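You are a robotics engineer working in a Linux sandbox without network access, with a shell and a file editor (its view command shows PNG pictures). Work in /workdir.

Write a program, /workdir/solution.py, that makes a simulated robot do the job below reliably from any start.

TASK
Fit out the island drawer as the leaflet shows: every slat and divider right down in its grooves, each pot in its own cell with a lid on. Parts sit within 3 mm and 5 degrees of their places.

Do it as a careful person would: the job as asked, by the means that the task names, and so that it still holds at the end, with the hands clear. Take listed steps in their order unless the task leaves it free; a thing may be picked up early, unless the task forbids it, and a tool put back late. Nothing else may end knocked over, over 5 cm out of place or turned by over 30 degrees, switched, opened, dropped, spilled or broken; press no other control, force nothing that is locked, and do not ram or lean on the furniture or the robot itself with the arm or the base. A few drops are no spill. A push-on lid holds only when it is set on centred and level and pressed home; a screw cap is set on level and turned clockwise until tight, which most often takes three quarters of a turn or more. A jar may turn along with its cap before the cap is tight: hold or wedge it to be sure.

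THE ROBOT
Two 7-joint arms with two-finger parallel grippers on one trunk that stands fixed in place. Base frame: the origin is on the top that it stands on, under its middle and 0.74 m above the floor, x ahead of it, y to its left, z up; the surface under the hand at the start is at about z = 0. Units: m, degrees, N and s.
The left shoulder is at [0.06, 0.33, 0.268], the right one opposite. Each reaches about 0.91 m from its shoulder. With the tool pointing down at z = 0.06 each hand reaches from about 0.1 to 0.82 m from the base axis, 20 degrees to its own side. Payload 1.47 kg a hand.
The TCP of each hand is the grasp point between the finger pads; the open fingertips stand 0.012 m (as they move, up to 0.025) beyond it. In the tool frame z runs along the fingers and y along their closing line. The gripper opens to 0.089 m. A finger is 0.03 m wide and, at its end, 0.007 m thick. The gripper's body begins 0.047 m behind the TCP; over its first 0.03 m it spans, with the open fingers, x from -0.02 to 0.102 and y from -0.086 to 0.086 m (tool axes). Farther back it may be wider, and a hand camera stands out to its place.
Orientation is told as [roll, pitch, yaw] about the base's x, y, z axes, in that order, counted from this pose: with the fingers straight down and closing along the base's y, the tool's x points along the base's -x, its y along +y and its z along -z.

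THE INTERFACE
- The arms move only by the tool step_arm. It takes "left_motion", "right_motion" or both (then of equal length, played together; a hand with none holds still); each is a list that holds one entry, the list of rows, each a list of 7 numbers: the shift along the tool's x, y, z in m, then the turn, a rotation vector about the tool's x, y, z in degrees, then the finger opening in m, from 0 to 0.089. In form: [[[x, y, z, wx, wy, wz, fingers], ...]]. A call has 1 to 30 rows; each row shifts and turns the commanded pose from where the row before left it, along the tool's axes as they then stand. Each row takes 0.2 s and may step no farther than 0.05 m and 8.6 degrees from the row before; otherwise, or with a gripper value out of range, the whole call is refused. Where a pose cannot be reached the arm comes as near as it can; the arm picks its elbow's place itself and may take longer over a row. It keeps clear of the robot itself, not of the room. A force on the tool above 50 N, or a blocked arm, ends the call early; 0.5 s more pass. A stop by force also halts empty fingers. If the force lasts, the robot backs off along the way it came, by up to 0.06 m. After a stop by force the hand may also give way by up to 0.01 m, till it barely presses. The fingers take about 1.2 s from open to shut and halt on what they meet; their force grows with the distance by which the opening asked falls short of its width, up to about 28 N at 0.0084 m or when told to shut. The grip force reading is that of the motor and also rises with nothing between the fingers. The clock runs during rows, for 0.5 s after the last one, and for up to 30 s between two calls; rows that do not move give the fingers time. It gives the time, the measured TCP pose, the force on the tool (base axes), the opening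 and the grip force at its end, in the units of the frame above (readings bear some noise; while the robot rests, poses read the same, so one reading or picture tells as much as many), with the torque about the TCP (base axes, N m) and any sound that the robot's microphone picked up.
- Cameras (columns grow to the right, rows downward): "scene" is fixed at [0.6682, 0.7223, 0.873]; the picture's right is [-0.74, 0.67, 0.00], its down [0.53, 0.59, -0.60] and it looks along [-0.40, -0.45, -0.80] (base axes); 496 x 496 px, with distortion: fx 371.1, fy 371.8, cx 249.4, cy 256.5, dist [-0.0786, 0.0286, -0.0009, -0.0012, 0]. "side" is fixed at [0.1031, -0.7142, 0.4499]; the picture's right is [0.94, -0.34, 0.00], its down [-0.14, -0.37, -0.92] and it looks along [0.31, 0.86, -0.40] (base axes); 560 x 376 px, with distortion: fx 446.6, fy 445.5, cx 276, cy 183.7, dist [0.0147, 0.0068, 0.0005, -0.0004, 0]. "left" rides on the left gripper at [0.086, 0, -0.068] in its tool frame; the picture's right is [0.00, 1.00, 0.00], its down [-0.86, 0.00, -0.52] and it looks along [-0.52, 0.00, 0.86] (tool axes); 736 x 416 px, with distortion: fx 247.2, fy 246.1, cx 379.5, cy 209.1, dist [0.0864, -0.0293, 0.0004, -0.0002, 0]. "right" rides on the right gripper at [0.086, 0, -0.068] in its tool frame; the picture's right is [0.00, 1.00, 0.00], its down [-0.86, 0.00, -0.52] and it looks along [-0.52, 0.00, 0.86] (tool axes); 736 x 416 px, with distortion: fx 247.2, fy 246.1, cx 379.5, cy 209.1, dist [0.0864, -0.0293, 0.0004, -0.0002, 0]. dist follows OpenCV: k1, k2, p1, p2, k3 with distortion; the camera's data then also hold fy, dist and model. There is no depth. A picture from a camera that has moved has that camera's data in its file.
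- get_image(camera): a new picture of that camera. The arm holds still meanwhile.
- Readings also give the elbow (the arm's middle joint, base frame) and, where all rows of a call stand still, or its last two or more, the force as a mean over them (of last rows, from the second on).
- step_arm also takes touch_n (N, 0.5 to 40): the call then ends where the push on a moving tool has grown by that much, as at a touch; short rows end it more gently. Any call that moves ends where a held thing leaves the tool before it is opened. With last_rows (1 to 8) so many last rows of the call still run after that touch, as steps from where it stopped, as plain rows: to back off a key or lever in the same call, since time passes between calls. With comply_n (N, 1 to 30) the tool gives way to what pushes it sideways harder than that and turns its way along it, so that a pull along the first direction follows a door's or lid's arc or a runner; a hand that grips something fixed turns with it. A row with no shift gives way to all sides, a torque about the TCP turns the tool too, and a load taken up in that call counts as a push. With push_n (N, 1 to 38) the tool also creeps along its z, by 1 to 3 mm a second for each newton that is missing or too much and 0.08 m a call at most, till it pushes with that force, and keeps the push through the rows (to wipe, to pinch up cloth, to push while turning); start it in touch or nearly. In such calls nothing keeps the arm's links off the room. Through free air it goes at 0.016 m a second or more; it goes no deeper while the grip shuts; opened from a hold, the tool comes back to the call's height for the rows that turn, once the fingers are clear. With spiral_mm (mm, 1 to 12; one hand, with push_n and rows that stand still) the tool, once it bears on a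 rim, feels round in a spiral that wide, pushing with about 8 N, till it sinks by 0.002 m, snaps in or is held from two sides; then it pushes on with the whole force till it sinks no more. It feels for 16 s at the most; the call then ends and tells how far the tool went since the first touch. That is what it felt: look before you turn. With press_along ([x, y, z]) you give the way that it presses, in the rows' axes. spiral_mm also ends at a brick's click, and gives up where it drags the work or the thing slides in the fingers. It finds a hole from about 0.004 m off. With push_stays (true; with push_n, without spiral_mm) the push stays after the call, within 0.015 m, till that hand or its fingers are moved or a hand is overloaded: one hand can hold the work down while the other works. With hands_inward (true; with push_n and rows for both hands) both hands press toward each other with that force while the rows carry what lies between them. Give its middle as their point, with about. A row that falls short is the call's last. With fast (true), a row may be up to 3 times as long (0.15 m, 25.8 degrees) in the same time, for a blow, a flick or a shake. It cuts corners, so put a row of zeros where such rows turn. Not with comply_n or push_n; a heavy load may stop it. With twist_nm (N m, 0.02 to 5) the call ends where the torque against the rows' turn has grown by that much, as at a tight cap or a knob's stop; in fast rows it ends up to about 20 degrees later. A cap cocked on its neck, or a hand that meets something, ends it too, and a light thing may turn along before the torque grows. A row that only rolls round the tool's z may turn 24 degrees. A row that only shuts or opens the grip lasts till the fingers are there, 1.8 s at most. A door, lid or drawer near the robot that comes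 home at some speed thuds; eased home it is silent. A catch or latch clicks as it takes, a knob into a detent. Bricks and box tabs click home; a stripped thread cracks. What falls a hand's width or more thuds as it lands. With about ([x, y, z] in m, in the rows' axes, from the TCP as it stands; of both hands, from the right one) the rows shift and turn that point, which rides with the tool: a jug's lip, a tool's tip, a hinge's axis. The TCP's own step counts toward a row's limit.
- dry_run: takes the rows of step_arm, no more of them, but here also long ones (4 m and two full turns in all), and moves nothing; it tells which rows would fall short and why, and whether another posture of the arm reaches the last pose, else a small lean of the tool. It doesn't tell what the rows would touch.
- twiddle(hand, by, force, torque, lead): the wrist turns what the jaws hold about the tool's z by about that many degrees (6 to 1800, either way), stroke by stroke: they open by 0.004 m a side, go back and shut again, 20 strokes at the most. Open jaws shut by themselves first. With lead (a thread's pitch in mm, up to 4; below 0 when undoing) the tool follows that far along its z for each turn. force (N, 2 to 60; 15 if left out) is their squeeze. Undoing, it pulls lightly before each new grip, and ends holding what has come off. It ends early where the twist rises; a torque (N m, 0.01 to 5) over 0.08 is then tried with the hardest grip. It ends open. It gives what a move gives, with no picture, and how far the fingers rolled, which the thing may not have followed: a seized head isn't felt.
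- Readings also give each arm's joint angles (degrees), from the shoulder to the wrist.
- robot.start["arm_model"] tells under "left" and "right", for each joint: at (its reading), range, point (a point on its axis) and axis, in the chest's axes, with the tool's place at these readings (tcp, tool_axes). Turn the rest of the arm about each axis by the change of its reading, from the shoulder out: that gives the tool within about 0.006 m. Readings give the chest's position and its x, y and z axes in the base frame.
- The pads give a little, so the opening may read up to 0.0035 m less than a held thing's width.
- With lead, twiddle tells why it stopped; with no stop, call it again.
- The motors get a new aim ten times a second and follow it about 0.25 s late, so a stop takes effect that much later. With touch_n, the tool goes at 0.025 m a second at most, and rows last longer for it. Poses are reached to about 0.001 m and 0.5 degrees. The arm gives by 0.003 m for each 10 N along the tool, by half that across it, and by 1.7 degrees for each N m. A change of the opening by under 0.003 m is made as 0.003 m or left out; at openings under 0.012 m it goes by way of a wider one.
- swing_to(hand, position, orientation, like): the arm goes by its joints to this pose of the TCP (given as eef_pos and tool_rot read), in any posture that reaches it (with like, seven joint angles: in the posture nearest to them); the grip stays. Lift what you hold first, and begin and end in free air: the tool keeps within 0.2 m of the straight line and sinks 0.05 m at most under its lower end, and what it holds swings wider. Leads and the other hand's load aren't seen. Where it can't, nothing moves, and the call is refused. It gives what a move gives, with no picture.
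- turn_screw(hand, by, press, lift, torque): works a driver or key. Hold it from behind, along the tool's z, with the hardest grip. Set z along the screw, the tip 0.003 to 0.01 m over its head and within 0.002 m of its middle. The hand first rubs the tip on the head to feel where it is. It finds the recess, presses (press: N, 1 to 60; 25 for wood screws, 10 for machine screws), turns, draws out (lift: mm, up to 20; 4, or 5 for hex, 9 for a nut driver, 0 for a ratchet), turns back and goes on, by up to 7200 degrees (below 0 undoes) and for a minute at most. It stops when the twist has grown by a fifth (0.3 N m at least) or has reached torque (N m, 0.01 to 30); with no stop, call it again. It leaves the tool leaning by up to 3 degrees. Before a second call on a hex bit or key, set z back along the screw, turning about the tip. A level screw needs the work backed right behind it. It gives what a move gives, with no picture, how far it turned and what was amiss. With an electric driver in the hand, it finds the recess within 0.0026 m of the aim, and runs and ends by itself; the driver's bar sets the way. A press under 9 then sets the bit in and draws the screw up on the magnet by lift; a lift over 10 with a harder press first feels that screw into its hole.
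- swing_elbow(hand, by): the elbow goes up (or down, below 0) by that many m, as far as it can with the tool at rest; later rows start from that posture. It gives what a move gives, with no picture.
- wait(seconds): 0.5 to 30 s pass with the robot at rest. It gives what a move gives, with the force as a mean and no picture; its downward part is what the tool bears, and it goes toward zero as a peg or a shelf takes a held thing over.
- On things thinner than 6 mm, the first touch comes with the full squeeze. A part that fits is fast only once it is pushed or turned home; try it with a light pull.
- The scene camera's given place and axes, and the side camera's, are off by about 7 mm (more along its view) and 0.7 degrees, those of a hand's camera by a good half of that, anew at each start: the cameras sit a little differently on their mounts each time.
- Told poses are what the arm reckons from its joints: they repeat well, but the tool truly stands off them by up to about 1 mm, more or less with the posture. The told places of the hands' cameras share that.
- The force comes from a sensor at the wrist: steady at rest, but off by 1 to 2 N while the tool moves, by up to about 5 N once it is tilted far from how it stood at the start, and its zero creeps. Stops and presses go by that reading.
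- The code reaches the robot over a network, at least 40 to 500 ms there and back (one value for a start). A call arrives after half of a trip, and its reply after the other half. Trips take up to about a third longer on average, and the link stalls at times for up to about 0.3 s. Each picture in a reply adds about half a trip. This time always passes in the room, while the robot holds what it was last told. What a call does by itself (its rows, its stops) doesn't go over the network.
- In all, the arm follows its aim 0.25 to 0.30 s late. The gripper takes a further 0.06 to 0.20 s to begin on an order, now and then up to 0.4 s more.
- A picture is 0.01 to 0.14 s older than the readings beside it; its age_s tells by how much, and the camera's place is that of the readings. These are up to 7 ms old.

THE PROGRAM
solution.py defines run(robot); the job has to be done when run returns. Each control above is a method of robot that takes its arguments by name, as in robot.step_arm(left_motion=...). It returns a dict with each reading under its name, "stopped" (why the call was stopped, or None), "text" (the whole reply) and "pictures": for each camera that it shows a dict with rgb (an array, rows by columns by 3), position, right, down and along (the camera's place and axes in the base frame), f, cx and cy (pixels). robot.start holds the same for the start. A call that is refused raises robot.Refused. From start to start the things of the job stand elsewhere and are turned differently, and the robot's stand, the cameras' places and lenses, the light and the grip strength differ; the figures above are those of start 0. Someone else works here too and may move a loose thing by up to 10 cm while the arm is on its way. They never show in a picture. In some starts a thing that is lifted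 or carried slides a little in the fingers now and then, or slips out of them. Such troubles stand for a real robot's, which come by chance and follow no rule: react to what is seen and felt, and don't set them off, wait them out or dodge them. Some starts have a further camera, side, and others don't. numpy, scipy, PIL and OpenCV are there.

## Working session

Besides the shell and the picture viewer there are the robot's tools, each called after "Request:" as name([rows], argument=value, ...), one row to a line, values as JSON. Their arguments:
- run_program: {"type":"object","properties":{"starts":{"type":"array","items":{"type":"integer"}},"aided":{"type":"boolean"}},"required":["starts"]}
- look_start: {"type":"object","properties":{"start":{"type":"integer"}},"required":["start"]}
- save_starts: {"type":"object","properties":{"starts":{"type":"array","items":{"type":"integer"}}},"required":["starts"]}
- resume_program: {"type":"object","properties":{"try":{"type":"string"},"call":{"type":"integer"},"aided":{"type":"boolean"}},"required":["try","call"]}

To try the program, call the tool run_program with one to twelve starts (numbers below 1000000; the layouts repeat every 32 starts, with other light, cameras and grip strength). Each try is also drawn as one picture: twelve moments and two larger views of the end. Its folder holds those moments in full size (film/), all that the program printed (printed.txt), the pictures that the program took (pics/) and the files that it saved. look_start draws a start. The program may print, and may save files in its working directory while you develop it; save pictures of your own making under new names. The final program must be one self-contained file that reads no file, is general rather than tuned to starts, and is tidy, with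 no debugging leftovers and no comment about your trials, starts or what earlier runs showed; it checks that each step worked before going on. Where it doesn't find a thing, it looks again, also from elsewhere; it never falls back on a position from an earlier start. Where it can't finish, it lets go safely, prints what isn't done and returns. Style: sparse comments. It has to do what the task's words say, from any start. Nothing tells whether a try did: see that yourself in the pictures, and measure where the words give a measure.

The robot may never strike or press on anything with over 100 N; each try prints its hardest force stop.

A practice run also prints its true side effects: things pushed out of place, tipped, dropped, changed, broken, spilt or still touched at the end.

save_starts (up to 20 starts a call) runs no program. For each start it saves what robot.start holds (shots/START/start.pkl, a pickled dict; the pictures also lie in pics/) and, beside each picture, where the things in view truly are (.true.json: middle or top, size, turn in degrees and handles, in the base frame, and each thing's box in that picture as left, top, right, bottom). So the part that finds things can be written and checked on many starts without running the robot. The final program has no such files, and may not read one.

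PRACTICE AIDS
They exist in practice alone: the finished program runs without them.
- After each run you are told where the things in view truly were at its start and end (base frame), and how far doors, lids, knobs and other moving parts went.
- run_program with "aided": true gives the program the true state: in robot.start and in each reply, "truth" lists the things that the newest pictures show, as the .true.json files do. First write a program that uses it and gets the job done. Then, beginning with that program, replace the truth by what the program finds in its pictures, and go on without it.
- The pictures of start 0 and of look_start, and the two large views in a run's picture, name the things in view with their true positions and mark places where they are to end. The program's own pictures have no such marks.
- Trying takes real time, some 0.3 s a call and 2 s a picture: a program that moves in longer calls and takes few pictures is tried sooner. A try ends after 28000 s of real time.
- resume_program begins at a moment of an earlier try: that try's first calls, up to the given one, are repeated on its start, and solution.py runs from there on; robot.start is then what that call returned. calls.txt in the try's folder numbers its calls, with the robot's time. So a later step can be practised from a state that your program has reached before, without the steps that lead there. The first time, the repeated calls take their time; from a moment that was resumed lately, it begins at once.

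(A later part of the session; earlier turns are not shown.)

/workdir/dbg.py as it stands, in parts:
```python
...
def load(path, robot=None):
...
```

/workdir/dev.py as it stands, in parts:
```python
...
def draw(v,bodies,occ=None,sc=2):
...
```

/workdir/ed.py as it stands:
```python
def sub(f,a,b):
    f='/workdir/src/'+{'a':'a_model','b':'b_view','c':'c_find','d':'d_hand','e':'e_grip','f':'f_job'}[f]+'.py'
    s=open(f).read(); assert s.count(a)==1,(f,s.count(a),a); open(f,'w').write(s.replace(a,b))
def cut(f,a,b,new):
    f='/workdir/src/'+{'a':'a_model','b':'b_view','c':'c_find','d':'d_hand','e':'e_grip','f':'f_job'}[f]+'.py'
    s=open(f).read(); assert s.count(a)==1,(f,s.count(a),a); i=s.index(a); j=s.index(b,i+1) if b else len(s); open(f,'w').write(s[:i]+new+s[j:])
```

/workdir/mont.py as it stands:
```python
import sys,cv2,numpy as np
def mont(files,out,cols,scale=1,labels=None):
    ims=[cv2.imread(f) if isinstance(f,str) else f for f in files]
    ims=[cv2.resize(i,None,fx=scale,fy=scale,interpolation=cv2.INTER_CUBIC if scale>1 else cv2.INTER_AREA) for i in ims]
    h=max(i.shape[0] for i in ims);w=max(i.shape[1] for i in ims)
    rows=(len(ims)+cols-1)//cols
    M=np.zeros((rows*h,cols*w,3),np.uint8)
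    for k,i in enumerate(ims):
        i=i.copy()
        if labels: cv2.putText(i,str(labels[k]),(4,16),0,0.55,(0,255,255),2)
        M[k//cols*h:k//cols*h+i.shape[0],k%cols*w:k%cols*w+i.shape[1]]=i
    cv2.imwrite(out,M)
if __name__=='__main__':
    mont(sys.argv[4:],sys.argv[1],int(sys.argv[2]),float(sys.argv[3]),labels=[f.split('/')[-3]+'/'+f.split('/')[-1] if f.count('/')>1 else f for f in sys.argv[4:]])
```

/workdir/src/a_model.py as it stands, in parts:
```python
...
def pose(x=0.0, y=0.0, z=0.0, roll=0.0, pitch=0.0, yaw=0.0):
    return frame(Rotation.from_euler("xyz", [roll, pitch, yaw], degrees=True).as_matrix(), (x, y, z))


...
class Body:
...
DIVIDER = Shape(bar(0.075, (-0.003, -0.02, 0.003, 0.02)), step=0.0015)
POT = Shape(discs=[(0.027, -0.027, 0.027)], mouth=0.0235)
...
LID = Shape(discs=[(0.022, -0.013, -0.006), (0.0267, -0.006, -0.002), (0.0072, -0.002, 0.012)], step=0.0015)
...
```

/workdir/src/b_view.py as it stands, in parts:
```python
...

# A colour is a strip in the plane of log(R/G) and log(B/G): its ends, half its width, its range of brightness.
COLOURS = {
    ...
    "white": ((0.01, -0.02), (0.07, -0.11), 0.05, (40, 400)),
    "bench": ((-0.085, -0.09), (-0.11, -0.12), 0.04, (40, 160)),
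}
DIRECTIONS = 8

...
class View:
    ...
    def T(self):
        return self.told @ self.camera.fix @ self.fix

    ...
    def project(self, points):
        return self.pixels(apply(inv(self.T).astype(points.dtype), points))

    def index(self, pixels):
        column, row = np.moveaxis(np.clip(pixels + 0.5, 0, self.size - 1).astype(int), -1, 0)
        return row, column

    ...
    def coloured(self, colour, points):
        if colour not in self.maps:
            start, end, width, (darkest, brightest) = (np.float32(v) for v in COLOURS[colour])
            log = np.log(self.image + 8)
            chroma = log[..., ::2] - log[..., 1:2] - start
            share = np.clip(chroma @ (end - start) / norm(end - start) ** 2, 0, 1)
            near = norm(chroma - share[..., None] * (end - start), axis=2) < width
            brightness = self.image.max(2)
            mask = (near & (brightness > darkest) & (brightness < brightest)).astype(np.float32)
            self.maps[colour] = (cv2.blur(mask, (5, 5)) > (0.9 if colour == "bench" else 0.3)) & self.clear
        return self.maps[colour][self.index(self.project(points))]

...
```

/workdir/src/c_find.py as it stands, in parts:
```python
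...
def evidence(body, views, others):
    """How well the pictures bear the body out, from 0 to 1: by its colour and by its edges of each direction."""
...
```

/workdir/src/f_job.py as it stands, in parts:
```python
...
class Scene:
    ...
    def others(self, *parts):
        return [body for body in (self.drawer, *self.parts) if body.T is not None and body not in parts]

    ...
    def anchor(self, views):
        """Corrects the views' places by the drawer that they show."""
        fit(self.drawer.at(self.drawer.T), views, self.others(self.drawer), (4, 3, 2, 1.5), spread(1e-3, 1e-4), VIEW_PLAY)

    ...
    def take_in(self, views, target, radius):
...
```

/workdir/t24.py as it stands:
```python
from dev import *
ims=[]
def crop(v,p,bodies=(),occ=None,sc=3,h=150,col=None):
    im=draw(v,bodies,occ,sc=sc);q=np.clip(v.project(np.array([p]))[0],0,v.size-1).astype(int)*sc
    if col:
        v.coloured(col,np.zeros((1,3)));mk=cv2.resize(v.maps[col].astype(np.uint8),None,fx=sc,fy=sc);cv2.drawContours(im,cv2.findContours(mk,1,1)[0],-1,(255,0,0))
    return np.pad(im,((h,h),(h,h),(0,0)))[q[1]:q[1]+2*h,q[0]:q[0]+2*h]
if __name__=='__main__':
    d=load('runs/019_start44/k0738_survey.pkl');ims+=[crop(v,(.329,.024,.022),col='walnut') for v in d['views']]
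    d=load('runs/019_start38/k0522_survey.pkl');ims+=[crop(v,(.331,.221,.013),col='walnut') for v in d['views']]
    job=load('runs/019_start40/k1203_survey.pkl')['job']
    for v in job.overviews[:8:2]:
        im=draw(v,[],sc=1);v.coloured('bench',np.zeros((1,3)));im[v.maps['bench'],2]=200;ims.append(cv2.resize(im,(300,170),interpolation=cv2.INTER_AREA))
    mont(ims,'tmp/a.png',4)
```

```bash
cd /workdir && cat > t27.py <<'E'
from dev import *
job=load(sorted(glob.glob('runs/019_start40/k05*_cp*.pkl'))[0])['job'];ims=[]
for v in job.overviews[:6]:
    im=draw(v,[],sc=1);v.coloured('bench',np.zeros((1,3)));im[v.maps['bench'],2]=200;ims.append(cv2.resize(im,(490,277),interpolation=cv2.INTER_AREA))
mont(ims,'tmp/a.png',3)
v=job.overviews[0]
for p in ((.3,-.2,0),(.5,-.2,0),(.4,0,0),(.55,-.3,0)):
  for v in job.overviews[:4]:
    l=np.log(v.image[v.index(v.project(np.array([p])))]+8);print(p,l[:,::2]-l[:,1:2],np.exp(l).max()-8)
E
python3 t27.py
```

```text
(0.3, -0.2, 0) [[ 0.23 -0.41]] 173.21767
(0.3, -0.2, 0) [[ 0.23 -0.35]] 155.34807
(0.3, -0.2, 0) [[ 0.23 -0.37]] 163.44128
(0.3, -0.2, 0) [[ 0.22 -0.39]] 174.81639
(0.5, -0.2, 0) [[-0.14 -0.09]] 104.661545
(0.5, -0.2, 0) [[-0.13 -0.08]] 106.90365
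(0.5, -0.2, 0) [[-0.13 -0.08]] 107.20655
(0.5, -0.2, 0) [[-0.14 -0.1 ]] 103.56605
(0.4, 0, 0) [[ 0.57 -0.12]] 86.15504
(0.4, 0, 0) [[ 0.52 -0.14]] 49.32359
(0.4, 0, 0) [[ 0.49 -0.06]] 118.380394
(0.4, 0, 0) [[ 0.4  -0.02]] 69.904144
(0.55, -0.3, 0) [[-0.09 -0.09]] 111.213646
(0.55, -0.3, 0) [[-0.13 -0.09]] 112.4463
(0.55, -0.3, 0) [[-0.09 -0.09]] 112.42051
(0.55, -0.3, 0) [[-0.09 -0.08]] 109.68259
```

View /workdir/tmp/a.png

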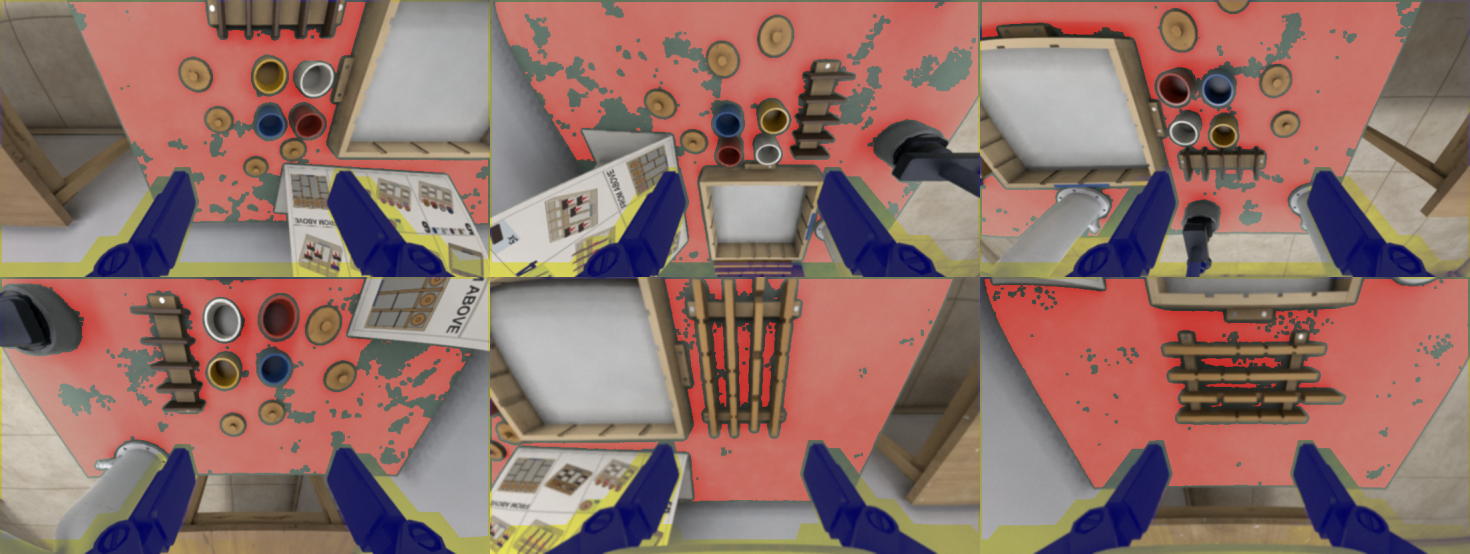

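```bash
cd /workdir && python3 - <<'E'
from ed import *
sub('b','"bench": ((-0.085, -0.09), (-0.11, -0.12), 0.04, (40, 160)),','"bench": ((-0.09, -0.10), (-0.13, -0.10), 0.045, (40, 160)),')
E
cat > t28.py <<'E'
from dev import *
import re
def note(*a):
    if a[0]=='found': print('   ',*map(fmt,a))
for d in ('019_start38','019_start44'):
    for l in open(f'runs/{d}/log.txt'):
        m=re.findall(r'\[(.*?)\]',l)
        if 'divider False' in l and ('found' in l) and len(m)>1 and max(abs(float(x)) for x in m[1].split())>5:
            k=load(f'runs/{d}/k{int(l.split()[0]):04d}_survey.pkl');print(d,l.strip()[:110]);k['job'].take_in(k['views'],k['target'],.85*k['distance'])
k=load('runs/019_start44/k0738_survey.pkl');print(738);k['job'].take_in(k['views'],k['target'],.85*k['distance'])
def note(*a): pass
for d in sorted(glob.glob('runs/01[59]_*')):
    k=load(sorted(glob.glob(d+'/k*_survey.pkl'))[0]);t=time.time();k['job'].take_in(k['views'],k['target'],.85*k['distance'])
    print(d[-7:],[sum(p.T is not None for p in k['job'].parts if p.shape is s) for s in (DIVIDER,POT,LID)],round(time.time()-t),end=' | ')
E
timeout 570 python3 t28.py
```

```text
019_start38 522 found divider False 0.68 [330.0 221.6 23.1 89.8 -17.8 0.15] true[1 -0.5 -10.2] tilt90
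  junk divider True 0.09 [332.3 213.2 48.1 0.15 -0.04 24.7] 
  junk lid True 0.19 [303.1 330.0 65.9 -0.01 0.06 -6.19] 
found divider False 0.9 [331.0 221.4 12.6 89.9 0.12 -179.9] 
  junk lid False 0.42 [418.0 324.6 59.4 2.95 63.2 93.8] 
019_start38 681 found divider False 0.71 [337.1 223.0 21.5 99.4 -12.8 -0.55] true[0.9 -0 -8.5] tilt90
  junk divider True 0.46 [338.3 230.3 42.5 -0.09 -0.01 168.6] 
  junk lid True 0.03 [410.8 329.3 68.8 0.04 -0.01 5.62] 
found divider False 0.8 [337.5 222.7 12.6 89.9 0.04 -179.8] 
  junk lid False 0.31 [414.5 323.8 55.3 -25.5 62.7 68.0] 
019_start38 762 found divider False 0.73 [338.0 222.4 18.2 110.0 -0.99 0.33] true[0 0.6 -5.3] tilt90
  review blue pot 0.66 [425.4 -108.7 25.2 1.95 -1.18 -0.03] 
  junk divider True 0.65 [338.6 241.2 31.9 0.16 -0.2 180.0] 
found divider False 0.91 [338.0 222.8 13.9 96.6 -1.19 0.37] 
019_start44 708 found divider False 0.77 [623.6 144.3 55.5 115.4 30.0 46.9] true[-294.6 -120.3 -33.5] tilt135
  junk divider True 0.38 [360.6 75.5 34.4 -0.38 -0.02 -180.0] 
found divider False 0.81 [329.3 24.4 20.5 137.0 -9.73 112.6] 
019_start44 863 found divider False 0.69 [616.0 110.1 67.7 122.8 -28.4 131.3] true[-287.0 -86.1 -45.7] tilt135
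  junk divider False 0.52 [624.8 119.3 60.0 117.9 -31.0 138.9] 
019_start44 1016 found divider False 0.66 [605.1 204.5 61.8 96.3 -53.9 162.1] true[-277.1 167.5 -31.8]
  junk divider False 0.57 [623.6 97.5 62.4 114.8 -33.8 145.1] 
019_start44 1069 found divider False 0.66 [422.8 279.6 45.9 85.8 -48.8 95.5] true[-94.8 92.4 -15.9]
  junk divider True 0.47 [321.8 434.9 17.7 -0.86 -0.07 -0.06] 
found divider False 0.69 [320.1 429.9 17.7 15.9 -8 179.5] 
019_start44 1160 found divider False 0.73 [411.1 285.8 53.7 73.6 -39.8 114.2] true[-83.1 86.2 -23.7]
found divider False 0.77 [414.3 288.5 56.8 70.1 -36.5 121.8] 
019_start44 1213 found divider False 0.78 [617.9 208.7 51.4 85.3 -47.4 169.3] true[-289.9 163.3 -21.4]
  junk divider True 0.44 [286.4 402.1 43.8 0.13 0.07 0.06] 
  junk divider False 0.43 [622.7 105.9 60.2 97.7 45.1 15.5] 
019_start44 1303 found divider False 0.71 [604.4 101.6 84.1 133.1 48.2 56.5] true[-275.4 -77.6 -62.1] tilt135
  junk white pot True 0.43 [599.5 90.8 12.9 -0.14 -0.34 4.82] 
  junk divider True 0.52 [311.4 21.5 16.3 0.06 -0.14 112.3] 
  junk white pot False 0.5 [597.5 92.9 23.8 87.4 88.8 101.6] 
  junk divider False 0.45 [351.8 61.7 54.5 134.9 39.4 161.4] 
019_start44 1332 found divider False 0.79 [634.3 148.7 52.5 117.8 26.8 53.7] true[-305.3 -124.7 -30.6] tilt135
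found white pot True 0.93 [294.4 0.54 26.8 0.7 0.05 -2.14] 
  junk divider True 0.41 [385.4 75.6 34.5 0.34 0.12 0.29] 
found divider False 0.81 [329.3 24.2 20.7 136.9 -9.76 112.4] 
738
found white pot True 0.94 [294.3 0.44 26.4 0.54 0.06 -9.26] 
  junk divider True 0.51 [322.8 17.0 41.4 0.31 -0.24 110.7] 
found divider False 0.85 [329.3 24.3 20.0 137.2 -10.3 112.8] 
found cross slat True 0.82 [332.0 577.6 24.8 2.84 -0.09 -0.1] 
found grooved slat True 0.86 [330.0 530.1 25.1 1.8 0.04 180.0] 
found grooved slat True 0.86 [330.0 484.7 25.1 -0.31 -0.1 -0.01] 
found grooved slat True 0.84 [330.3 622.9 24.9 1 -0.03 -0.05] 
  junk white pot True 0.45 [565.3 437.9 30.6 0.14 0.34 6.84] 
  junk divider True 0.44 [315.8 435.5 18.7 0.69 0.31 -179.8] 
  junk divider True 0.11 [340.9 845.4 76.7 -0.02 -0.02 179.8] 
  junk divider True 0.1 [420.9 846.7 75.2 -0.06 -0 -0.34] 
  junk lid True 0.21 [267.2 499.8 56.1 -0.02 -0.08 -4.15] 
  junk lid True 0.03 [271.7 612.8 64.1 -0.08 -0.14 2.31] 
  junk lid True 0.02 [419.8 603.5 62.9 -0.01 -0.02 -3.85] 
  junk lid True 0.01 [317.6 613.6 67.7 -0.05 -0.02 -12.2] 
  junk white pot False 0.46 [549.0 443.6 37.7 173.9 74.8 -120.4] 
  junk divider False 0.51 [319.0 426.0 15.0 172.0 -17.3 6.38] 
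  junk divider False 0.42 [371.2 824.9 78.7 79.9 44.6 75.7] 
  junk divider False 0.34 [417.0 821.1 82.4 72.9 42.5 65.5] 
  junk divider False 0.09 [396.0 807.4 109.2 88.6 29.3 72.1] 
  junk divider False 0.08 [370.1 830.2 89.7 43.1 37.0 11.5] 
  junk lid False 0.27 [371.0 493.2 69.1 -25.2 77.5 -115.6] 
  junk lid False 0.26 [275.1 615.9 51.2 33.7 79.0 125.9] 
  junk lid False 0.22 [319.5 490.9 55.9 -28.9 77.6 -120.2] 
  junk lid False 0.22 [360.2 616.3 43.8 52.0 72.3 141.6] 
start12 [0, 0, 0] 13 | found cross slat True 0.84 [381.9 575.9 24.9 3.11 0.12 -0.13] 
found grooved slat True 0.86 [380.0 528.2 25.4 2.04 -0.05 179.9] 
found grooved slat True 0.85 [380.1 482.9 25.6 -0.36 0.12 -0.11] 
found grooved slat True 0.83 [380.1 621.1 25.0 1.03 0.18 -0.08] 
  junk white pot True 0.39 [617.8 417.5 48.8 0.23 -0.46 -4.14] 
  junk divider True 0.09 [434.2 839.3 79.6 -0.48 0.08 179.5] 
  junk divider True 0.07 [352.0 848.0 72.3 0.03 -0.12 179.8] 
  junk divider True 0 [421.0 845.9 73.4 0.12 0.08 179.5] 
  junk lid True 0.18 [463.5 502.3 58.1 0.03 0.05 -1.2] 
  junk lid True 0.17 [282.9 509.7 59.9 -0.09 0.06 -2.46] 
  junk lid True -0 [455.1 593.5 75.3 0.02 -0.02 4.6] 
  junk lid True -0.01 [447.9 497.7 83.8 -0.07 -0.07 -0.89] 
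  junk white pot False 0.46 [606.9 426.4 52.1 6.91 50.7 -2.85] 
  junk divider False 0.3 [383.5 801.5 101.5 47.0 -11.6 -14.7] 
  junk divider False 0.2 [445.9 817.3 83.6 67.7 40.5 57.4] 
  junk divider False 0.13 [429.4 829.9 89.4 83.8 0.95 0.41] 
  junk divider False 0.13 [395.4 805.5 115.9 81.0 31.8 71.5] 
  junk divider False 0.09 [403.3 824.8 81.8 51.9 34.4 29.0] 
  junk lid False 0.28 [413.8 584.1 66.6 -6.32 85.8 84.4] 
  junk lid False 0.26 [330.1 560.3 118.1 145.5 81.2 56.3] 
  junk lid False 0.25 [339.2 529.8 58.6 -28.7 87.2 -119.7] 
  junk lid False 0.25 [416.0 612.3 67.3 -8.13 77.5 81.2] 
start14 [0, 0, 0] 13 | found cross slat True 0.82 [332.1 578.2 24.8 3.19 -0.09 -0.03] 
found grooved slat True 0.87 [330.1 530.4 24.6 1.94 0.03 -180.0] 
found grooved slat True 0.84 [330.2 485.0 24.8 -0.31 0.07 -0.01] 
found grooved slat True 0.83 [330.3 623.4 25.0 1.13 0.11 0.03] 
  junk white pot True 0.38 [532.4 445.7 42.1 0.29 -0.09 -0.79] 
  junk divider True 0.53 [312.1 428.2 10.4 1.57 0.02 0.02] 
  junk divider True 0.46 [321.1 436.2 32.9 0.23 0.08 -179.7] 
  junk divider True 0.14 [416.7 845.2 78.0 -0.31 0.08 -0.12] 
  junk divider True 0.09 [338.9 846.3 76.9 -0.04 -0.08 -180.0] 
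  junk lid True -0 [419.5 603.8 65.6 -0 -0.06 13.6] 
  junk lid True -0.01 [272.1 614.0 69.2 -0.02 -0.06 -8.04] 
  junk white pot False 0.44 [530.1 449.0 44.1 -2.5 43.8 -106.7] 
  junk divider False 0.37 [371.8 800.0 105.3 88.3 45.3 87.1] 
  junk divider False 0.37 [548.5 422.3 63.6 77.3 -55.2 -177.9] 
  junk divider False 0.29 [418.4 821.8 82.8 48.5 -20.6 -22.1] 
  junk divider False 0.2 [327.7 810.7 94.6 110.9 41.1 119.8] 
  junk divider False 0.15 [366.3 815.7 110.7 97.9 32.3 100.1] 
  junk lid False 0.28 [276.9 493.7 70.3 -39.4 74.5 -130.9] 
  junk lid False 0.24 [322.4 617.6 44.6 -10.4 78.7 76.4] 
  junk lid False 0.24 [269.6 615.7 52.0 53.1 76.8 141.5] 
  junk lid False 0.21 [300.1 574.4 65.2 -38.6 78.1 54.1] 
start15 [0, 0, 0] 15 | found cross slat True 0.83 [332.3 576.8 25.0 -2.15 0.23 -180.0] 
found grooved slat True 0.89 [330.7 484.1 25.4 -0.52 -0.05 0.06] 
found grooved slat True 0.87 [330.5 529.3 25.0 2.26 0 -179.9] 
found grooved slat True 0.86 [330.5 622.4 24.8 1.04 -0.06 0.07] 
  junk white pot True 0.48 [537.2 460.6 27.0 0.36 -0.12 -0.05] 
  junk divider True 0.61 [318.8 426.6 8.61 0.58 -0.19 0.3] 
  junk divider True 0.48 [326.6 435.1 32.1 -1.25 -0.08 0.24] 
  junk divider True 0.15 [332.0 442.0 52.5 0.93 0.24 -179.9] 
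  junk divider True 0.02 [361.6 851.6 69.1 -0 -0.01 179.8] 
  junk lid True 0.19 [243.5 544.7 56.5 0.03 0.06 -7.88] 
  junk lid True 0.18 [406.3 499.5 57.6 -0.05 0.03 -1.43] 
  junk lid True 0.15 [357.7 603.7 61.8 -0.02 0.03 -8.1] 
  junk lid True -0 [364.0 493.1 66.0 0.13 -0.05 -3.82] 
  junk white pot False 0.56 [531.1 464.8 38.9 165.2 74.7 -126.2] 
  junk divider False 0.6 [317.8 430.9 21.4 -0.56 -20.5 7.5] 
  junk divider False 0.56 [338.7 434.3 51.8 84.6 -69.0 95.7] 
  junk divider False 0.4 [348.2 811.8 90.1 84.2 43.8 80.2] 
  junk lid False 0.28 [246.9 613.1 69.3 0.16 77.9 89.9] 
  junk lid False 0.26 [377.0 493.2 70.6 3.21 78.4 -86.8] 
  junk lid False 0.21 [315.6 613.0 55.1 -21.3 82.4 69.8] 
  junk lid False 0.19 [352.5 614.8 51.6 -49.9 75.6 43.4] 
start17 [0, 0, 0] 14 | found cross slat True 0.84 [330.9 577.6 24.5 -2.93 0.05 -179.9] 
found grooved slat True 0.87 [329.1 529.9 24.9 1.94 -0.04 -179.9] 
found grooved slat True 0.86 [329.3 484.5 25.1 -0.35 0.09 0.1] 
found grooved slat True 0.85 [328.9 622.8 24.8 0.96 0.14 0.15] 
  junk white pot True 0.09 [385.8 382.0 56.9 0.08 0.04 -22.8] 
  junk divider True 0.05 [361.8 842.2 79.5 -0.02 -0.03 -0] 
  junk lid True 0.22 [425.0 502.9 59.0 0.09 0.04 5.15] 
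  junk lid True 0.21 [270.2 607.4 56.1 0.09 0.04 7.9] 
  junk lid True 0.2 [439.0 607.9 56.5 0.06 -0.02 4.38] 
  junk white pot False 0.38 [263.2 375.1 49.7 171.5 64.5 -99.2] 
  junk divider False 0.34 [327.2 808.0 95.3 99.8 44.6 104.0] 
  junk divider False 0.27 [360.0 825.7 77.6 131.7 20.0 159.1] 
  junk lid False 0.28 [266.7 616.0 46.7 -18.8 78.0 74.7] 
  junk lid False 0.26 [373.0 493.1 68.6 4.57 78.4 -85.1] 
  junk lid False 0.2 [315.5 614.9 51.9 -23.1 81.6 64.9] 
  junk lid False 0.19 [339.7 561.2 116.1 -150.1 82.4 117.5] 
start18 [0, 0, 0] 12 | found cross slat True 0.81 [331.5 578.4 24.9 -3.39 0.07 179.9] 
found grooved slat True 0.89 [329.5 530.6 25.2 1.6 0.13 180.0] 
found grooved slat True 0.88 [329.6 485.1 25.1 -0.36 -0.03 -0.1] 
found grooved slat True 0.87 [329.8 623.3 25.2 0.95 -0.06 -0.07] 
  junk white pot True 0.19 [238.1 384.1 49.7 -0.09 -0.06 -8.13] 
  junk divider True 0.5 [319.1 436.0 19.1 -1.06 0.05 -0.01] 
  junk divider True 0.16 [420.1 851.6 70.5 -0.33 0.2 0.64] 
  junk divider True 0.07 [344.1 848.8 73.1 0.09 -0.05 179.8] 
  junk lid True 0.19 [403.1 606.2 59.4 0.01 0 -1.91] 
  junk lid True 0.18 [433.4 546.6 61.0 -0.02 -0.01 18.6] 
  junk lid True 0.15 [358.5 605.8 57.3 0.01 -0.01 7.12] 
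  junk white pot False 0.26 [391.5 373.9 42.6 -163.4 66.2 -76.3] 
  junk divider False 0.65 [321.4 435.8 12.2 161.8 -1.53 0.39] 
  junk divider False 0.35 [354.4 832.2 71.5 50.8 26.0 28.2] 
  junk divider False 0.26 [373.0 797.3 106.5 45.2 -0.43 0.22] 
  junk lid False 0.28 [390.9 534.3 61.6 66.9 84.4 -18.2] 
  junk lid False 0.25 [270.3 613.6 57.2 -22.8 82.3 69.6] 
  junk lid False 0.23 [383.7 492.7 64.4 -17.0 78.2 -107.2] 
  junk lid False 0.22 [322.7 613.8 62.0 -23.9 80.0 63.6] 
start19 [0, 0, 0] 11 | found cross slat True 0.83 [331.1 578.0 24.8 2.99 0.05 -0.1] 
found grooved slat True 0.86 [329.1 530.3 24.8 2 0.04 179.9] 
found grooved slat True 0.85 [329.0 484.9 24.7 -0.32 0.09 -0.11] 
found grooved slat True 0.84 [329.5 623.3 25.1 1.28 0.15 -0.08] 
  junk white pot True 0.12 [386.7 383.3 55.4 0.03 -0 -2.58] 
  junk divider True 0.55 [317.7 428.1 10.4 1.83 -0.04 0.07] 
  junk divider True 0.51 [320.0 435.4 31.0 -0.06 0.03 0.21] 
  junk divider True 0.15 [328.3 442.2 50.8 0.28 0.11 180.0] 
  junk divider True 0.11 [342.3 844.3 78.8 0.09 -0.16 -179.9] 
  junk lid True 0.22 [404.3 500.0 55.8 -0.07 -0.05 -13.8] 
  junk lid True 0.16 [358.0 500.4 55.5 -0.01 -0.02 0.18] 
  junk lid True 0.03 [423.7 603.4 65.4 -0.01 -0.02 10.6] 
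  junk lid True -0.04 [429.6 479.6 62.9 0.16 -0.03 -3.37] 
  junk white pot False 0.26 [251.1 373.4 39.9 170.1 65.5 -106.2] 
  junk divider False 0.65 [321.0 429.0 18.1 159.9 -0.27 0.22] 
  junk divider False 0.42 [318.8 434.3 49.8 22.5 -26.9 169.5] 
  junk divider False 0.22 [340.8 805.5 104.6 83.6 44.1 80.6] 
  junk divider False 0.1 [355.6 818.6 110.3 79.8 32.1 75.0] 
  junk divider False 0.02 [389.3 801.2 104.5 72.3 43.4 68.0] 
  junk lid False 0.28 [405.8 615.3 55.8 -18.9 66.2 68.8] 
  junk lid False 0.27 [343.3 614.0 68.3 41.3 72.3 132.6] 
  junk lid False 0.26 [369.8 493.5 68.0 -25.9 77.3 -116.1] 
  junk lid False 0.25 [276.2 616.0 51.4 -39.5 78.7 52.3] 
start20 [0, 0, 0] 14 | found cross slat True 0.81 [331.2 578.0 24.8 2.54 -0.09 -0.02] 
found grooved slat True 0.86 [329.2 530.5 25.0 1.87 -0.03 -180.0] 
found grooved slat True 0.83 [329.3 485.1 25.1 -0.39 0.07 0.04] 
found grooved slat True 0.77 [329.3 623.4 24.5 1.03 0.02 0.02] 
  junk white pot True 0.43 [564.5 420.0 27.4 0.47 -0.16 0.82] 
  junk divider True 0.5 [326.4 435.8 31.7 -0.47 0.09 0.01] 
  junk divider True 0.04 [368.6 853.7 70.0 -0.04 -0.07 169.9] 
  junk lid True 0.22 [424.1 592.7 59.8 0 0 -6.35] 
  junk lid True 0.21 [311.8 619.0 60.4 0.09 -0.03 8.88] 
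  junk white pot False 0.54 [564.6 446.5 31.8 -3.14 59.0 -11.8] 
  junk divider False 0.65 [599.3 384.4 44.0 97.4 -36.0 136.7] 
  junk divider False 0.55 [322.7 430.8 17.4 17.4 -47.4 175.5] 
  junk divider False 0.45 [595.0 484.2 54.3 94.7 -49.2 149.9] 
  junk divider False 0.38 [362.2 849.3 53.5 128.5 23.9 152.9] 
  junk divider False 0.3 [580.6 394.0 50.1 118.3 -40.9 121.9] 
  junk lid False 0.28 [235.9 616.4 54.9 -36.8 75.3 50.1] 
  junk lid False 0.27 [277.1 615.8 59.6 24.0 76.2 114.3] 
  junk lid False 0.27 [376.3 492.9 64.5 10.1 78.8 -80.0] 
  junk lid False 0.25 [350.5 615.2 62.6 53.7 68.2 145.8] 
start21 [0, 0, 0] 13 | found cross slat True 0.84 [332.2 578.1 24.5 3.07 -0.19 0.12] 
found grooved slat True 0.89 [330.5 530.4 24.6 1.82 0.22 -179.8] 
found grooved slat True 0.85 [330.3 623.2 24.5 0.8 0.01 0.16] 
found grooved slat True 0.85 [330.8 485.0 24.8 -0.31 -0.01 0.13] 
  junk white pot True 0.52 [570.8 408.9 33.3 -0.34 0.02 -2.49] 
  junk divider True 0.48 [322.9 435.7 18.6 0.66 -0.09 179.7] 
  junk divider True 0.05 [369.2 849.4 74.1 -0.11 0.06 0.36] 
  junk lid True 0.24 [404.0 617.5 60.9 -0.06 -0.03 -2.03] 
  junk lid True 0.22 [367.3 489.4 59.5 -0 -0.08 7.01] 
  junk lid True 0.22 [264.5 500.5 56.5 -0.02 -0.06 1.58] 
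  junk lid True 0.2 [403.0 500.0 55.6 -0.06 -0.07 -5.03] 
  junk white pot False 0.52 [566.8 504.6 37.9 -12.0 58.8 -14.2] 
  junk divider False 0.26 [360.8 827.1 82.1 99.0 41.5 101.4] 
  junk divider False 0.19 [373.9 845.7 74.2 46.2 -7.57 -7.7] 
  junk lid False 0.29 [382.1 615.5 63.4 -26.5 75.7 62.8] 
  junk lid False 0.26 [290.4 619.3 54.0 38.9 76.2 124.0] 
  junk lid False 0.25 [378.7 492.5 62.6 -51.8 72.4 -143.0] 
  junk lid False 0.24 [336.8 490.7 46.8 14.3 80.9 -76.5] 
start26 [0, 0, 0] 11 | found cross slat True 0.83 [329.8 577.2 24.6 -1.82 0.25 179.7] 
found grooved slat True 0.86 [331.0 484.3 24.7 -0.49 -0.1 0.12] 
found grooved slat True 0.85 [330.8 530.0 24.4 1.29 0.04 -179.9] 
found grooved slat True 0.84 [330.6 622.6 24.3 0.65 -0.08 0.1] 
  junk white pot True 0.44 [511.2 512.1 30.5 -0.41 -0.03 -8.64] 
  junk divider True 0.47 [318.3 431.4 22.8 0.68 -0.29 -0.18] 
  junk lid True 0.14 [413.3 604.8 61.2 0.07 0.06 -15.2] 
  junk white pot False 0.46 [497.9 513.4 55.1 -16.6 64.3 -27.5] 
  junk divider False 0.62 [323.2 429.8 15.7 14.8 1.04 -179.8] 
  junk divider False 0.44 [524.8 482.4 60.7 105.1 -51.8 147.7] 
  junk lid False 0.22 [407.0 613.9 66.5 5.34 77.3 95.7] 
  junk lid False 0.22 [274.2 490.5 58.9 27.9 76.8 -60.9] 
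  junk lid False 0.18 [317.4 613.9 53.7 -3.95 82.4 85.0] 
  junk lid False 0.15 [305.5 543.4 116.4 -147.7 82.5 -59.4] 
start27 [0, 0, 0] 11 | found cross slat True 0.82 [330.2 576.6 24.3 -3.02 -0.11 -178.8] 
found grooved slat True 0.89 [327.3 621.5 24.5 0.35 0.14 1.22] 
found grooved slat True 0.87 [331.1 483.5 25.3 -0.14 -0.07 1.23] 
found grooved slat True 0.86 [329.8 528.8 24.7 1.79 -0.02 -178.7] 
  junk white pot True 0.54 [591.3 406.4 26.9 0.2 0.08 6.4] 
  junk divider True 0.55 [319.0 430.9 23.9 0.36 0.17 -179.0] 
  junk lid True 0.22 [400.7 607.1 57.8 0.07 0 0.01] 
  junk lid True 0.02 [364.4 493.0 65.5 0.1 0.03 -8.26] 
  junk white pot False 0.62 [586.7 504.5 30.4 -8.59 57.8 -22.3] 
  junk divider False 0.5 [317.0 432.6 17.4 24.7 -50.5 166.9] 
  junk divider False 0.44 [320.9 432.5 38.4 154.9 46.5 -11.6] 
  junk divider False 0.2 [354.1 831.3 69.9 129.4 28.3 149.3] 
  junk lid False 0.29 [272.1 488.8 62.5 23.5 74.1 -64.9] 
  junk lid False 0.26 [422.2 616.3 50.0 -2.31 73.2 86.3] 
  junk lid False 0.24 [367.9 615.6 55.6 -10.5 75.9 82.4] 
  junk lid False 0.23 [373.3 560.2 112.9 132.2 88.0 40.3] 
start28 [0, 0, 0] 11 | found cross slat True 0.86 [383.0 577.8 24.7 2.14 -0.13 -0.16] 
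found grooved slat True 0.88 [380.9 485.0 24.6 -0.38 -0.06 -0.12] 
found grooved slat True 0.87 [381.0 530.4 24.5 1.84 0.26 179.9] 
found grooved slat True 0.84 [381.3 623.4 24.6 0.93 -0.18 -0.11] 
  junk white pot True 0.16 [463.9 378.8 44.0 0.03 -0.04 -5.44] 
  junk divider True 0.53 [365.7 436.3 33.2 -0.1 -0.08 0.04] 
  junk divider True 0.13 [383.8 847.3 75.8 -0.08 0.01 -0.01] 
  junk lid True 0.19 [460.8 503.3 59.2 0.05 0.1 5.45] 
  junk lid True 0.04 [448.0 613.7 69.2 -0.02 0.05 11.7] 
  junk white pot False 0.3 [295.3 375.8 47.9 172.1 65.8 -98.3] 
  junk divider False 0.54 [370.3 426.3 5.47 2.74 -2.49 0.31] 
  junk divider False 0.48 [369.5 436.6 33.7 -0.8 1.51 -0.5] 
  junk divider False 0.36 [375.6 822.7 82.2 53.9 30.5 34.8] 
  junk divider False 0.27 [375.6 791.9 113.5 134.8 12.6 166.7] 
  junk divider False 0.25 [466.7 818.6 85.7 47.1 16.1 16.5] 
  junk lid False 0.28 [322.5 615.0 65.1 -14.6 77.3 74.5] 
  junk lid False 0.27 [420.9 615.4 63.0 33.8 74.5 124.5] 
  junk lid False 0.25 [415.0 576.0 59.4 -57.1 81.6 32.8] 
  junk lid False 0.22 [324.2 494.1 59.8 -42.2 81.5 -131.9] 
start29 [0, 0, 0] 12 | found blue pot True 0.92 [425.0 -106.5 27.2 0.22 -0.4 -3.56] 
found white pot True 0.96 [301.4 3.56 27.3 0.53 0.13 0.81] 
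found red pot True 0.92 [387.4 17.9 27.4 0.86 -0.23 -5.13] 
found yellow pot True 0.85 [322.0 -108.3 27.3 -0.01 -0.11 8.65] 
found divider True 0.9 [209.8 -152.8 24.5 0.04 -0.11 -0.15] 
found divider True 0.85 [209.9 -69.1 24.8 0.22 -0.01 -179.8] 
found divider True 0.85 [210.0 -110.8 25.1 -0.16 -0.09 179.7] 
  junk divider True 0.39 [230.0 -109.2 41.3 0.41 -0.27 90.0] 
  junk divider True 0.37 [198.2 -30.9 17.1 0.04 -0.34 89.6] 
found lid True 0.92 [431.7 -243.5 13.7 0.19 -0.17 4.4] 
found lid True 0.91 [508.9 -8.45 13.7 -0.03 -0.16 7.1] 
found lid True 0.88 [270.3 -246.6 13.2 0.16 -0.2 6.83] 
found lid True 0.79 [611.0 -16.1 13.6 0.11 -0.28 3.06] 
found divider False 0.7 [209.3 -24.7 6.77 118.9 -0.47 89.9] 
  junk divider False 0.59 [224.0 -91.1 43.5 84.3 40.1 174.9] 
start38 [4, 4, 4] 8 | found blue pot True 0.95 [401.0 -88.0 27.1 0.14 -0.34 -7.09] 
found white pot True 0.95 [293.7 28.3 27.5 0.63 0.15 -0.42] 
found red pot True 0.92 [394.7 21.1 27.6 1 -0.36 -8.44] 
found yellow pot True 0.87 [292.5 -117.7 27.1 -0.11 0.21 -1.84] 
found divider True 0.88 [209.8 -152.8 24.5 0.1 0.2 180.0] 
found divider True 0.87 [210.1 -26.8 24.9 -0.83 0.25 179.9] 
  junk divider True 0.4 [346.8 59.0 40.1 0.17 0.13 9.94] 
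  junk divider True 0.39 [227.4 -34.1 37.0 -0.17 -0.01 89.6] 
  junk divider True 0.38 [227.1 -109.8 36.4 -0.32 -0.14 89.8] 
found lid True 0.96 [451.4 -186.2 13.4 0.06 -0.08 7.28] 
found lid True 0.88 [526.4 10.3 14.0 0.06 -0.18 0.76] 
found lid True 0.88 [271.2 -257.8 12.9 0.25 -0.07 0.11] 
found lid True 0.84 [620.9 -13.8 14.0 0.04 0.11 0.2] 
found divider False 0.79 [210.0 -110.8 12.4 88.9 0.2 90.0] 
  junk divider False 0.64 [212.0 -69.6 16.4 87.1 6.9 93.7] 
  junk divider False 0.57 [218.0 -5.94 30.0 78.6 38.1 169.7] 
start39 [3, 4, 4] 8 | found blue pot True 0.91 [394.5 -68.8 26.9 0.49 -0.45 4.39] 
found white pot True 0.91 [309.4 3.39 27.1 0.38 0.18 -12.1] 
found red pot True 0.91 [395.0 7.39 27.0 0.75 -0.62 -0.92] 
found yellow pot True 0.83 [303.1 -76.1 27.1 0.44 0.19 4.77] 
found divider True 0.85 [209.8 15.1 24.4 -0.89 0.04 179.7] 
  junk divider True 0.4 [197.4 -110.9 9.94 -0.13 -0.21 82.7] 
  junk divider True 0.38 [198.7 -31.1 18.9 -0.06 -0.22 90.4] 
  junk divider True 0.34 [205.7 -136.5 19.6 -0.03 -0.09 90.2] 
  junk divider True 0.33 [205.4 -32.2 32.6 -0.11 -0.24 90.1] 
found lid True 0.95 [400.7 -179.0 13.7 0.33 0.02 7.85] 
found lid True 0.93 [480.1 -4.93 13.3 -0.02 0.04 -3.07] 
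found lid True 0.92 [534.2 -96.2 13.4 0.01 -0.19 -8.98] 
found lid True 0.92 [307.5 -213.7 13.2 0.2 -0.07 -4.94] 
found divider False 0.72 [209.7 -68.7 12.8 89.5 1.25 90.5] 
  junk divider False 0.46 [222.4 -113.0 35.9 96.7 7.2 92.6] 
  junk divider False 0.43 [224.7 -34.0 40.8 102.7 2.06 90.9] 
  junk divider False 0.36 [245.7 -48.5 50.5 53.5 64.3 140.9] 
start40 [2, 4, 4] 8 | found blue pot True 0.93 [404.3 -122.1 26.4 -0.32 -0.28 -4.51] 
found white pot True 0.95 [302.7 -9.48 27.1 0.63 0.35 3.41] 
found red pot True 0.92 [383.0 22.9 26.8 0.88 -0.26 1.42] 
found yellow pot True 0.82 [317.8 -114.2 26.9 -0.05 -0.01 4.97] 
found divider True 0.85 [208.6 -153.2 24.4 0.35 0.11 180.0] 
found divider True 0.85 [208.6 -69.2 24.0 -0.41 -0.03 0.35] 
found divider True 0.79 [208.9 -111.3 24.7 0.2 -0.15 179.6] 
  junk divider True 0.49 [215.4 -7.52 26.4 0.03 -0.14 38.1] 
  junk divider True 0.44 [212.4 -43.8 24.3 -0 -0.26 27.1] 
found lid True 0.93 [326.0 -228.5 13.2 0.18 -0.02 -3.27] 
found lid True 0.92 [424.6 -208.9 12.8 0.21 -0 -1.27] 
found lid True 0.88 [521.6 38.2 12.7 -0.01 -0.09 6.88] 
found lid True 0.87 [579.9 -160.7 12.4 0.1 -0.23 4.95] 
found divider False 0.78 [208.8 -27.2 12.5 89.7 -0.66 89.8] 
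  junk divider False 0.59 [219.1 -43.0 35.3 76.6 37.9 167.5] 
start41 [4, 4, 4] 8 | found blue pot True 0.92 [399.0 -106.4 26.7 -0.05 -0.43 -7.59] 
found white pot True 0.95 [298.4 19.5 26.9 0.5 0.2 -0.88] 
found red pot True 0.91 [400.6 -5.02 26.8 0.65 -0.65 -3] 
found yellow pot True 0.85 [297.3 -69.6 27.9 0.3 0.27 3.86] 
found divider True 0.87 [209.1 -69.2 24.1 -0.48 0.07 0.33] 
found divider True 0.86 [209.6 15.3 23.1 0.59 0.01 -0.07] 
found divider True 0.85 [209.1 -26.9 24.5 0.74 -0.11 -0.08] 
found divider True 0.84 [209.4 -153.1 25.3 -0.17 -0.13 -0.15] 
found divider True 0.79 [209.5 -111.1 24.8 -0.09 -0.07 179.6] 
found lid True 0.94 [328.7 -221.2 13.4 0.11 -0.15 1.61] 
found lid True 0.93 [518.5 -140.2 13.3 -0.09 -0.12 -14.2] 
found lid True 0.91 [487.6 -15.6 12.9 -0.06 0.01 1.71] 
found lid True 0.89 [235.4 -202.3 13.3 0.07 -0.16 -1.33] 
start42 [5, 4, 4] 6 | found blue pot True 0.89 [406.6 -127.4 26.5 -0.27 -0.41 -3.97] 
found white pot True 0.92 [306.2 8.01 27.4 0.64 0.04 2.31] 
found red pot True 0.88 [390.1 -24.8 26.7 0.74 -0.49 2.57] 
found yellow pot True 0.85 [299.9 -84.5 27.3 0.16 0.38 3.77] 
found divider True 0.85 [209.2 -152.8 24.9 0.21 0.12 179.9] 
found divider True 0.82 [209.1 -69.2 25.0 -0.57 0.14 0.19] 
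found divider True 0.8 [209.6 15.2 24.1 -0.43 0.08 179.3] 
  junk divider True 0.47 [212.3 -9.25 23.5 -0.12 0.12 150.9] 
  junk divider True 0.41 [227.4 -110.2 37.2 1.44 -0.06 89.9] 
found lid True 0.92 [554.3 -107.0 13.2 0.11 -0.12 4.7] 
found lid True 0.91 [485.1 1.69 13.2 -0.02 0.01 0.29] 
found lid True 0.91 [471.3 -262.9 13.0 -0.05 -0.05 -8.33] 
found lid True 0.84 [294.3 -274.4 13.4 0.18 0.01 1.65] 
found divider False 0.8 [209.3 -111.0 12.6 89.7 0.06 89.9] 
found divider False 0.78 [209.5 -27.2 12.9 89.6 -1.08 89.7] 
start43 [5, 4, 4] 9 | found blue pot True 0.94 [393.5 -69.0 26.3 0.34 -0.46 -8.79] 
found white pot True 0.94 [295.6 0.85 26.5 0.48 0.11 7.4] 
found red pot True 0.92 [375.3 24.2 26.5 0.93 -0.19 -1.13] 
found yellow pot True 0.8 [315.5 -94.5 26.3 0.1 0.12 -5.32] 
found divider True 0.87 [210.8 15.8 22.4 -0.56 -0.13 -180.0] 
found divider True 0.87 [209.9 -152.9 23.2 0.13 0.09 180.0] 
found divider True 0.85 [210.2 -68.8 23.4 -0.44 0.14 0.24] 
found divider True 0.8 [210.0 -110.6 23.4 -0.46 -0.07 179.5] 
  junk divider True 0.48 [216.0 -5.57 27.2 0.03 0.1 34.6] 
found lid True 0.96 [334.0 -179.4 12.9 0.18 -0.12 -0.25] 
found lid True 0.96 [428.0 -154.2 12.6 0.11 -0.11 -6.41] 
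found lid True 0.91 [511.8 -5.12 13.0 0.01 -0.25 6.54] 
found lid True 0.85 [296.8 -279.9 12.7 0.11 -0.17 4.38] 
found divider False 0.79 [210.6 -26.7 11.9 89.4 0.17 89.9] 
start44 [5, 4, 4] 8 | found blue pot True 0.96 [432.2 -106.7 27.1 0.09 -0.14 -8.25] 
found white pot True 0.96 [363.3 28.7 26.8 0.35 0.12 -0.79] 
found red pot True 0.95 [439.7 4.47 26.7 0.44 -0.08 -12.9] 
found yellow pot True 0.83 [346.2 -107.9 27.2 -0.15 -0 6.15] 
found divider True 0.92 [259.9 -153.4 25.1 -0.24 -0.32 0.13] 
found divider True 0.92 [259.8 -69.7 24.8 0.57 0.06 -179.9] 
found divider True 0.91 [260.0 -27.5 24.7 -0.4 0.17 179.8] 
found divider True 0.88 [259.8 15.0 23.5 -0.7 -0.21 -179.8] 
found divider True 0.82 [260.1 -111.5 24.9 0.45 0.11 180.0] 
found lid True 0.94 [353.8 -239.2 13.8 0.11 -0.29 -0.12] 
found lid True 0.9 [480.7 -248.3 13.6 0.06 -0.17 10.1] 
found lid True 0.88 [518.0 13.3 13.0 0.05 0.21 -6.63] 
found lid True 0.83 [630.8 -117.0 13.8 0.01 0.07 2.45] 
start46 [5, 4, 4] 6 | 
```

```bash
cd /workdir && python3 - <<'E'
from ed import *
cut('b','# A colour is a strip','DIRECTIONS = 8','''# A colour is a strip in the plane of log(R/G) and log(B/G): its course, half its width, its range of brightness.
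COLOURS = {
    "oak": ([(0.22, -0.36), (0.31, -0.63)], 0.07, (30, 400)),
    "pale": ([(0.10, -0.19), (0.16, -0.29)], 0.07, (50, 400)),
    "walnut": ([(0.32, -0.34), (0.15, -0.08), (0.38, -0.23)], 0.08, (10, 135)),
    "red": ([(0.4, -0.05), (1.3, -0.35)], 0.2, (15, 400)),
    "yellow": ([(0.18, -0.7), (0.35, -1.65)], 0.16, (20, 400)),
    "blue": ([(-0.12, 0.18), (-0.58, 0.58)], 0.14, (15, 400)),
    "white": ([(0.01, -0.02), (0.07, -0.11)], 0.05, (40, 400)),
    "bench": ([(-0.09, -0.10), (-0.13, -0.10)], 0.045, (40, 160)),
}
''')
cut('b','            start, end, width, (darkest','            brightness =','''            course, width, (darkest, brightest) = (np.float32(v) for v in COLOURS[colour])
            log, near = np.log(self.image + 8), False
            for start, run in zip(course, np.diff(course, axis=0)):
                chroma = log[..., ::2] - log[..., 1:2] - start
                near |= norm(chroma - np.clip(chroma @ run / (run @ run), 0, 1)[..., None] * run, axis=2) < width
''')
E
cat > t29.py <<'E'
from t24 import *
k=load('runs/019_start44/k1160_survey.pkl');j=k['job']
b=Body('divider',DIVIDER,'walnut',pose(.4143,.2885,.0568,70.1,-36.5,121.8))
j.anchor(k['views'])
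ims=[crop(v,b.T[:3,3],[b],j.others(),col='walnut') for v in k['views']]
print(evidence(b,k['views'],j.others()))
k=load(sorted(glob.glob('runs/019_start43/k*_survey.pkl'))[0])
ims+=[crop(v,(.21,-.07,.02),col='walnut',sc=2) for v in k['views']]
mont(ims,'tmp/a.png',4)
E
python3 t29.py
```

```text
0.5564873295155357
```

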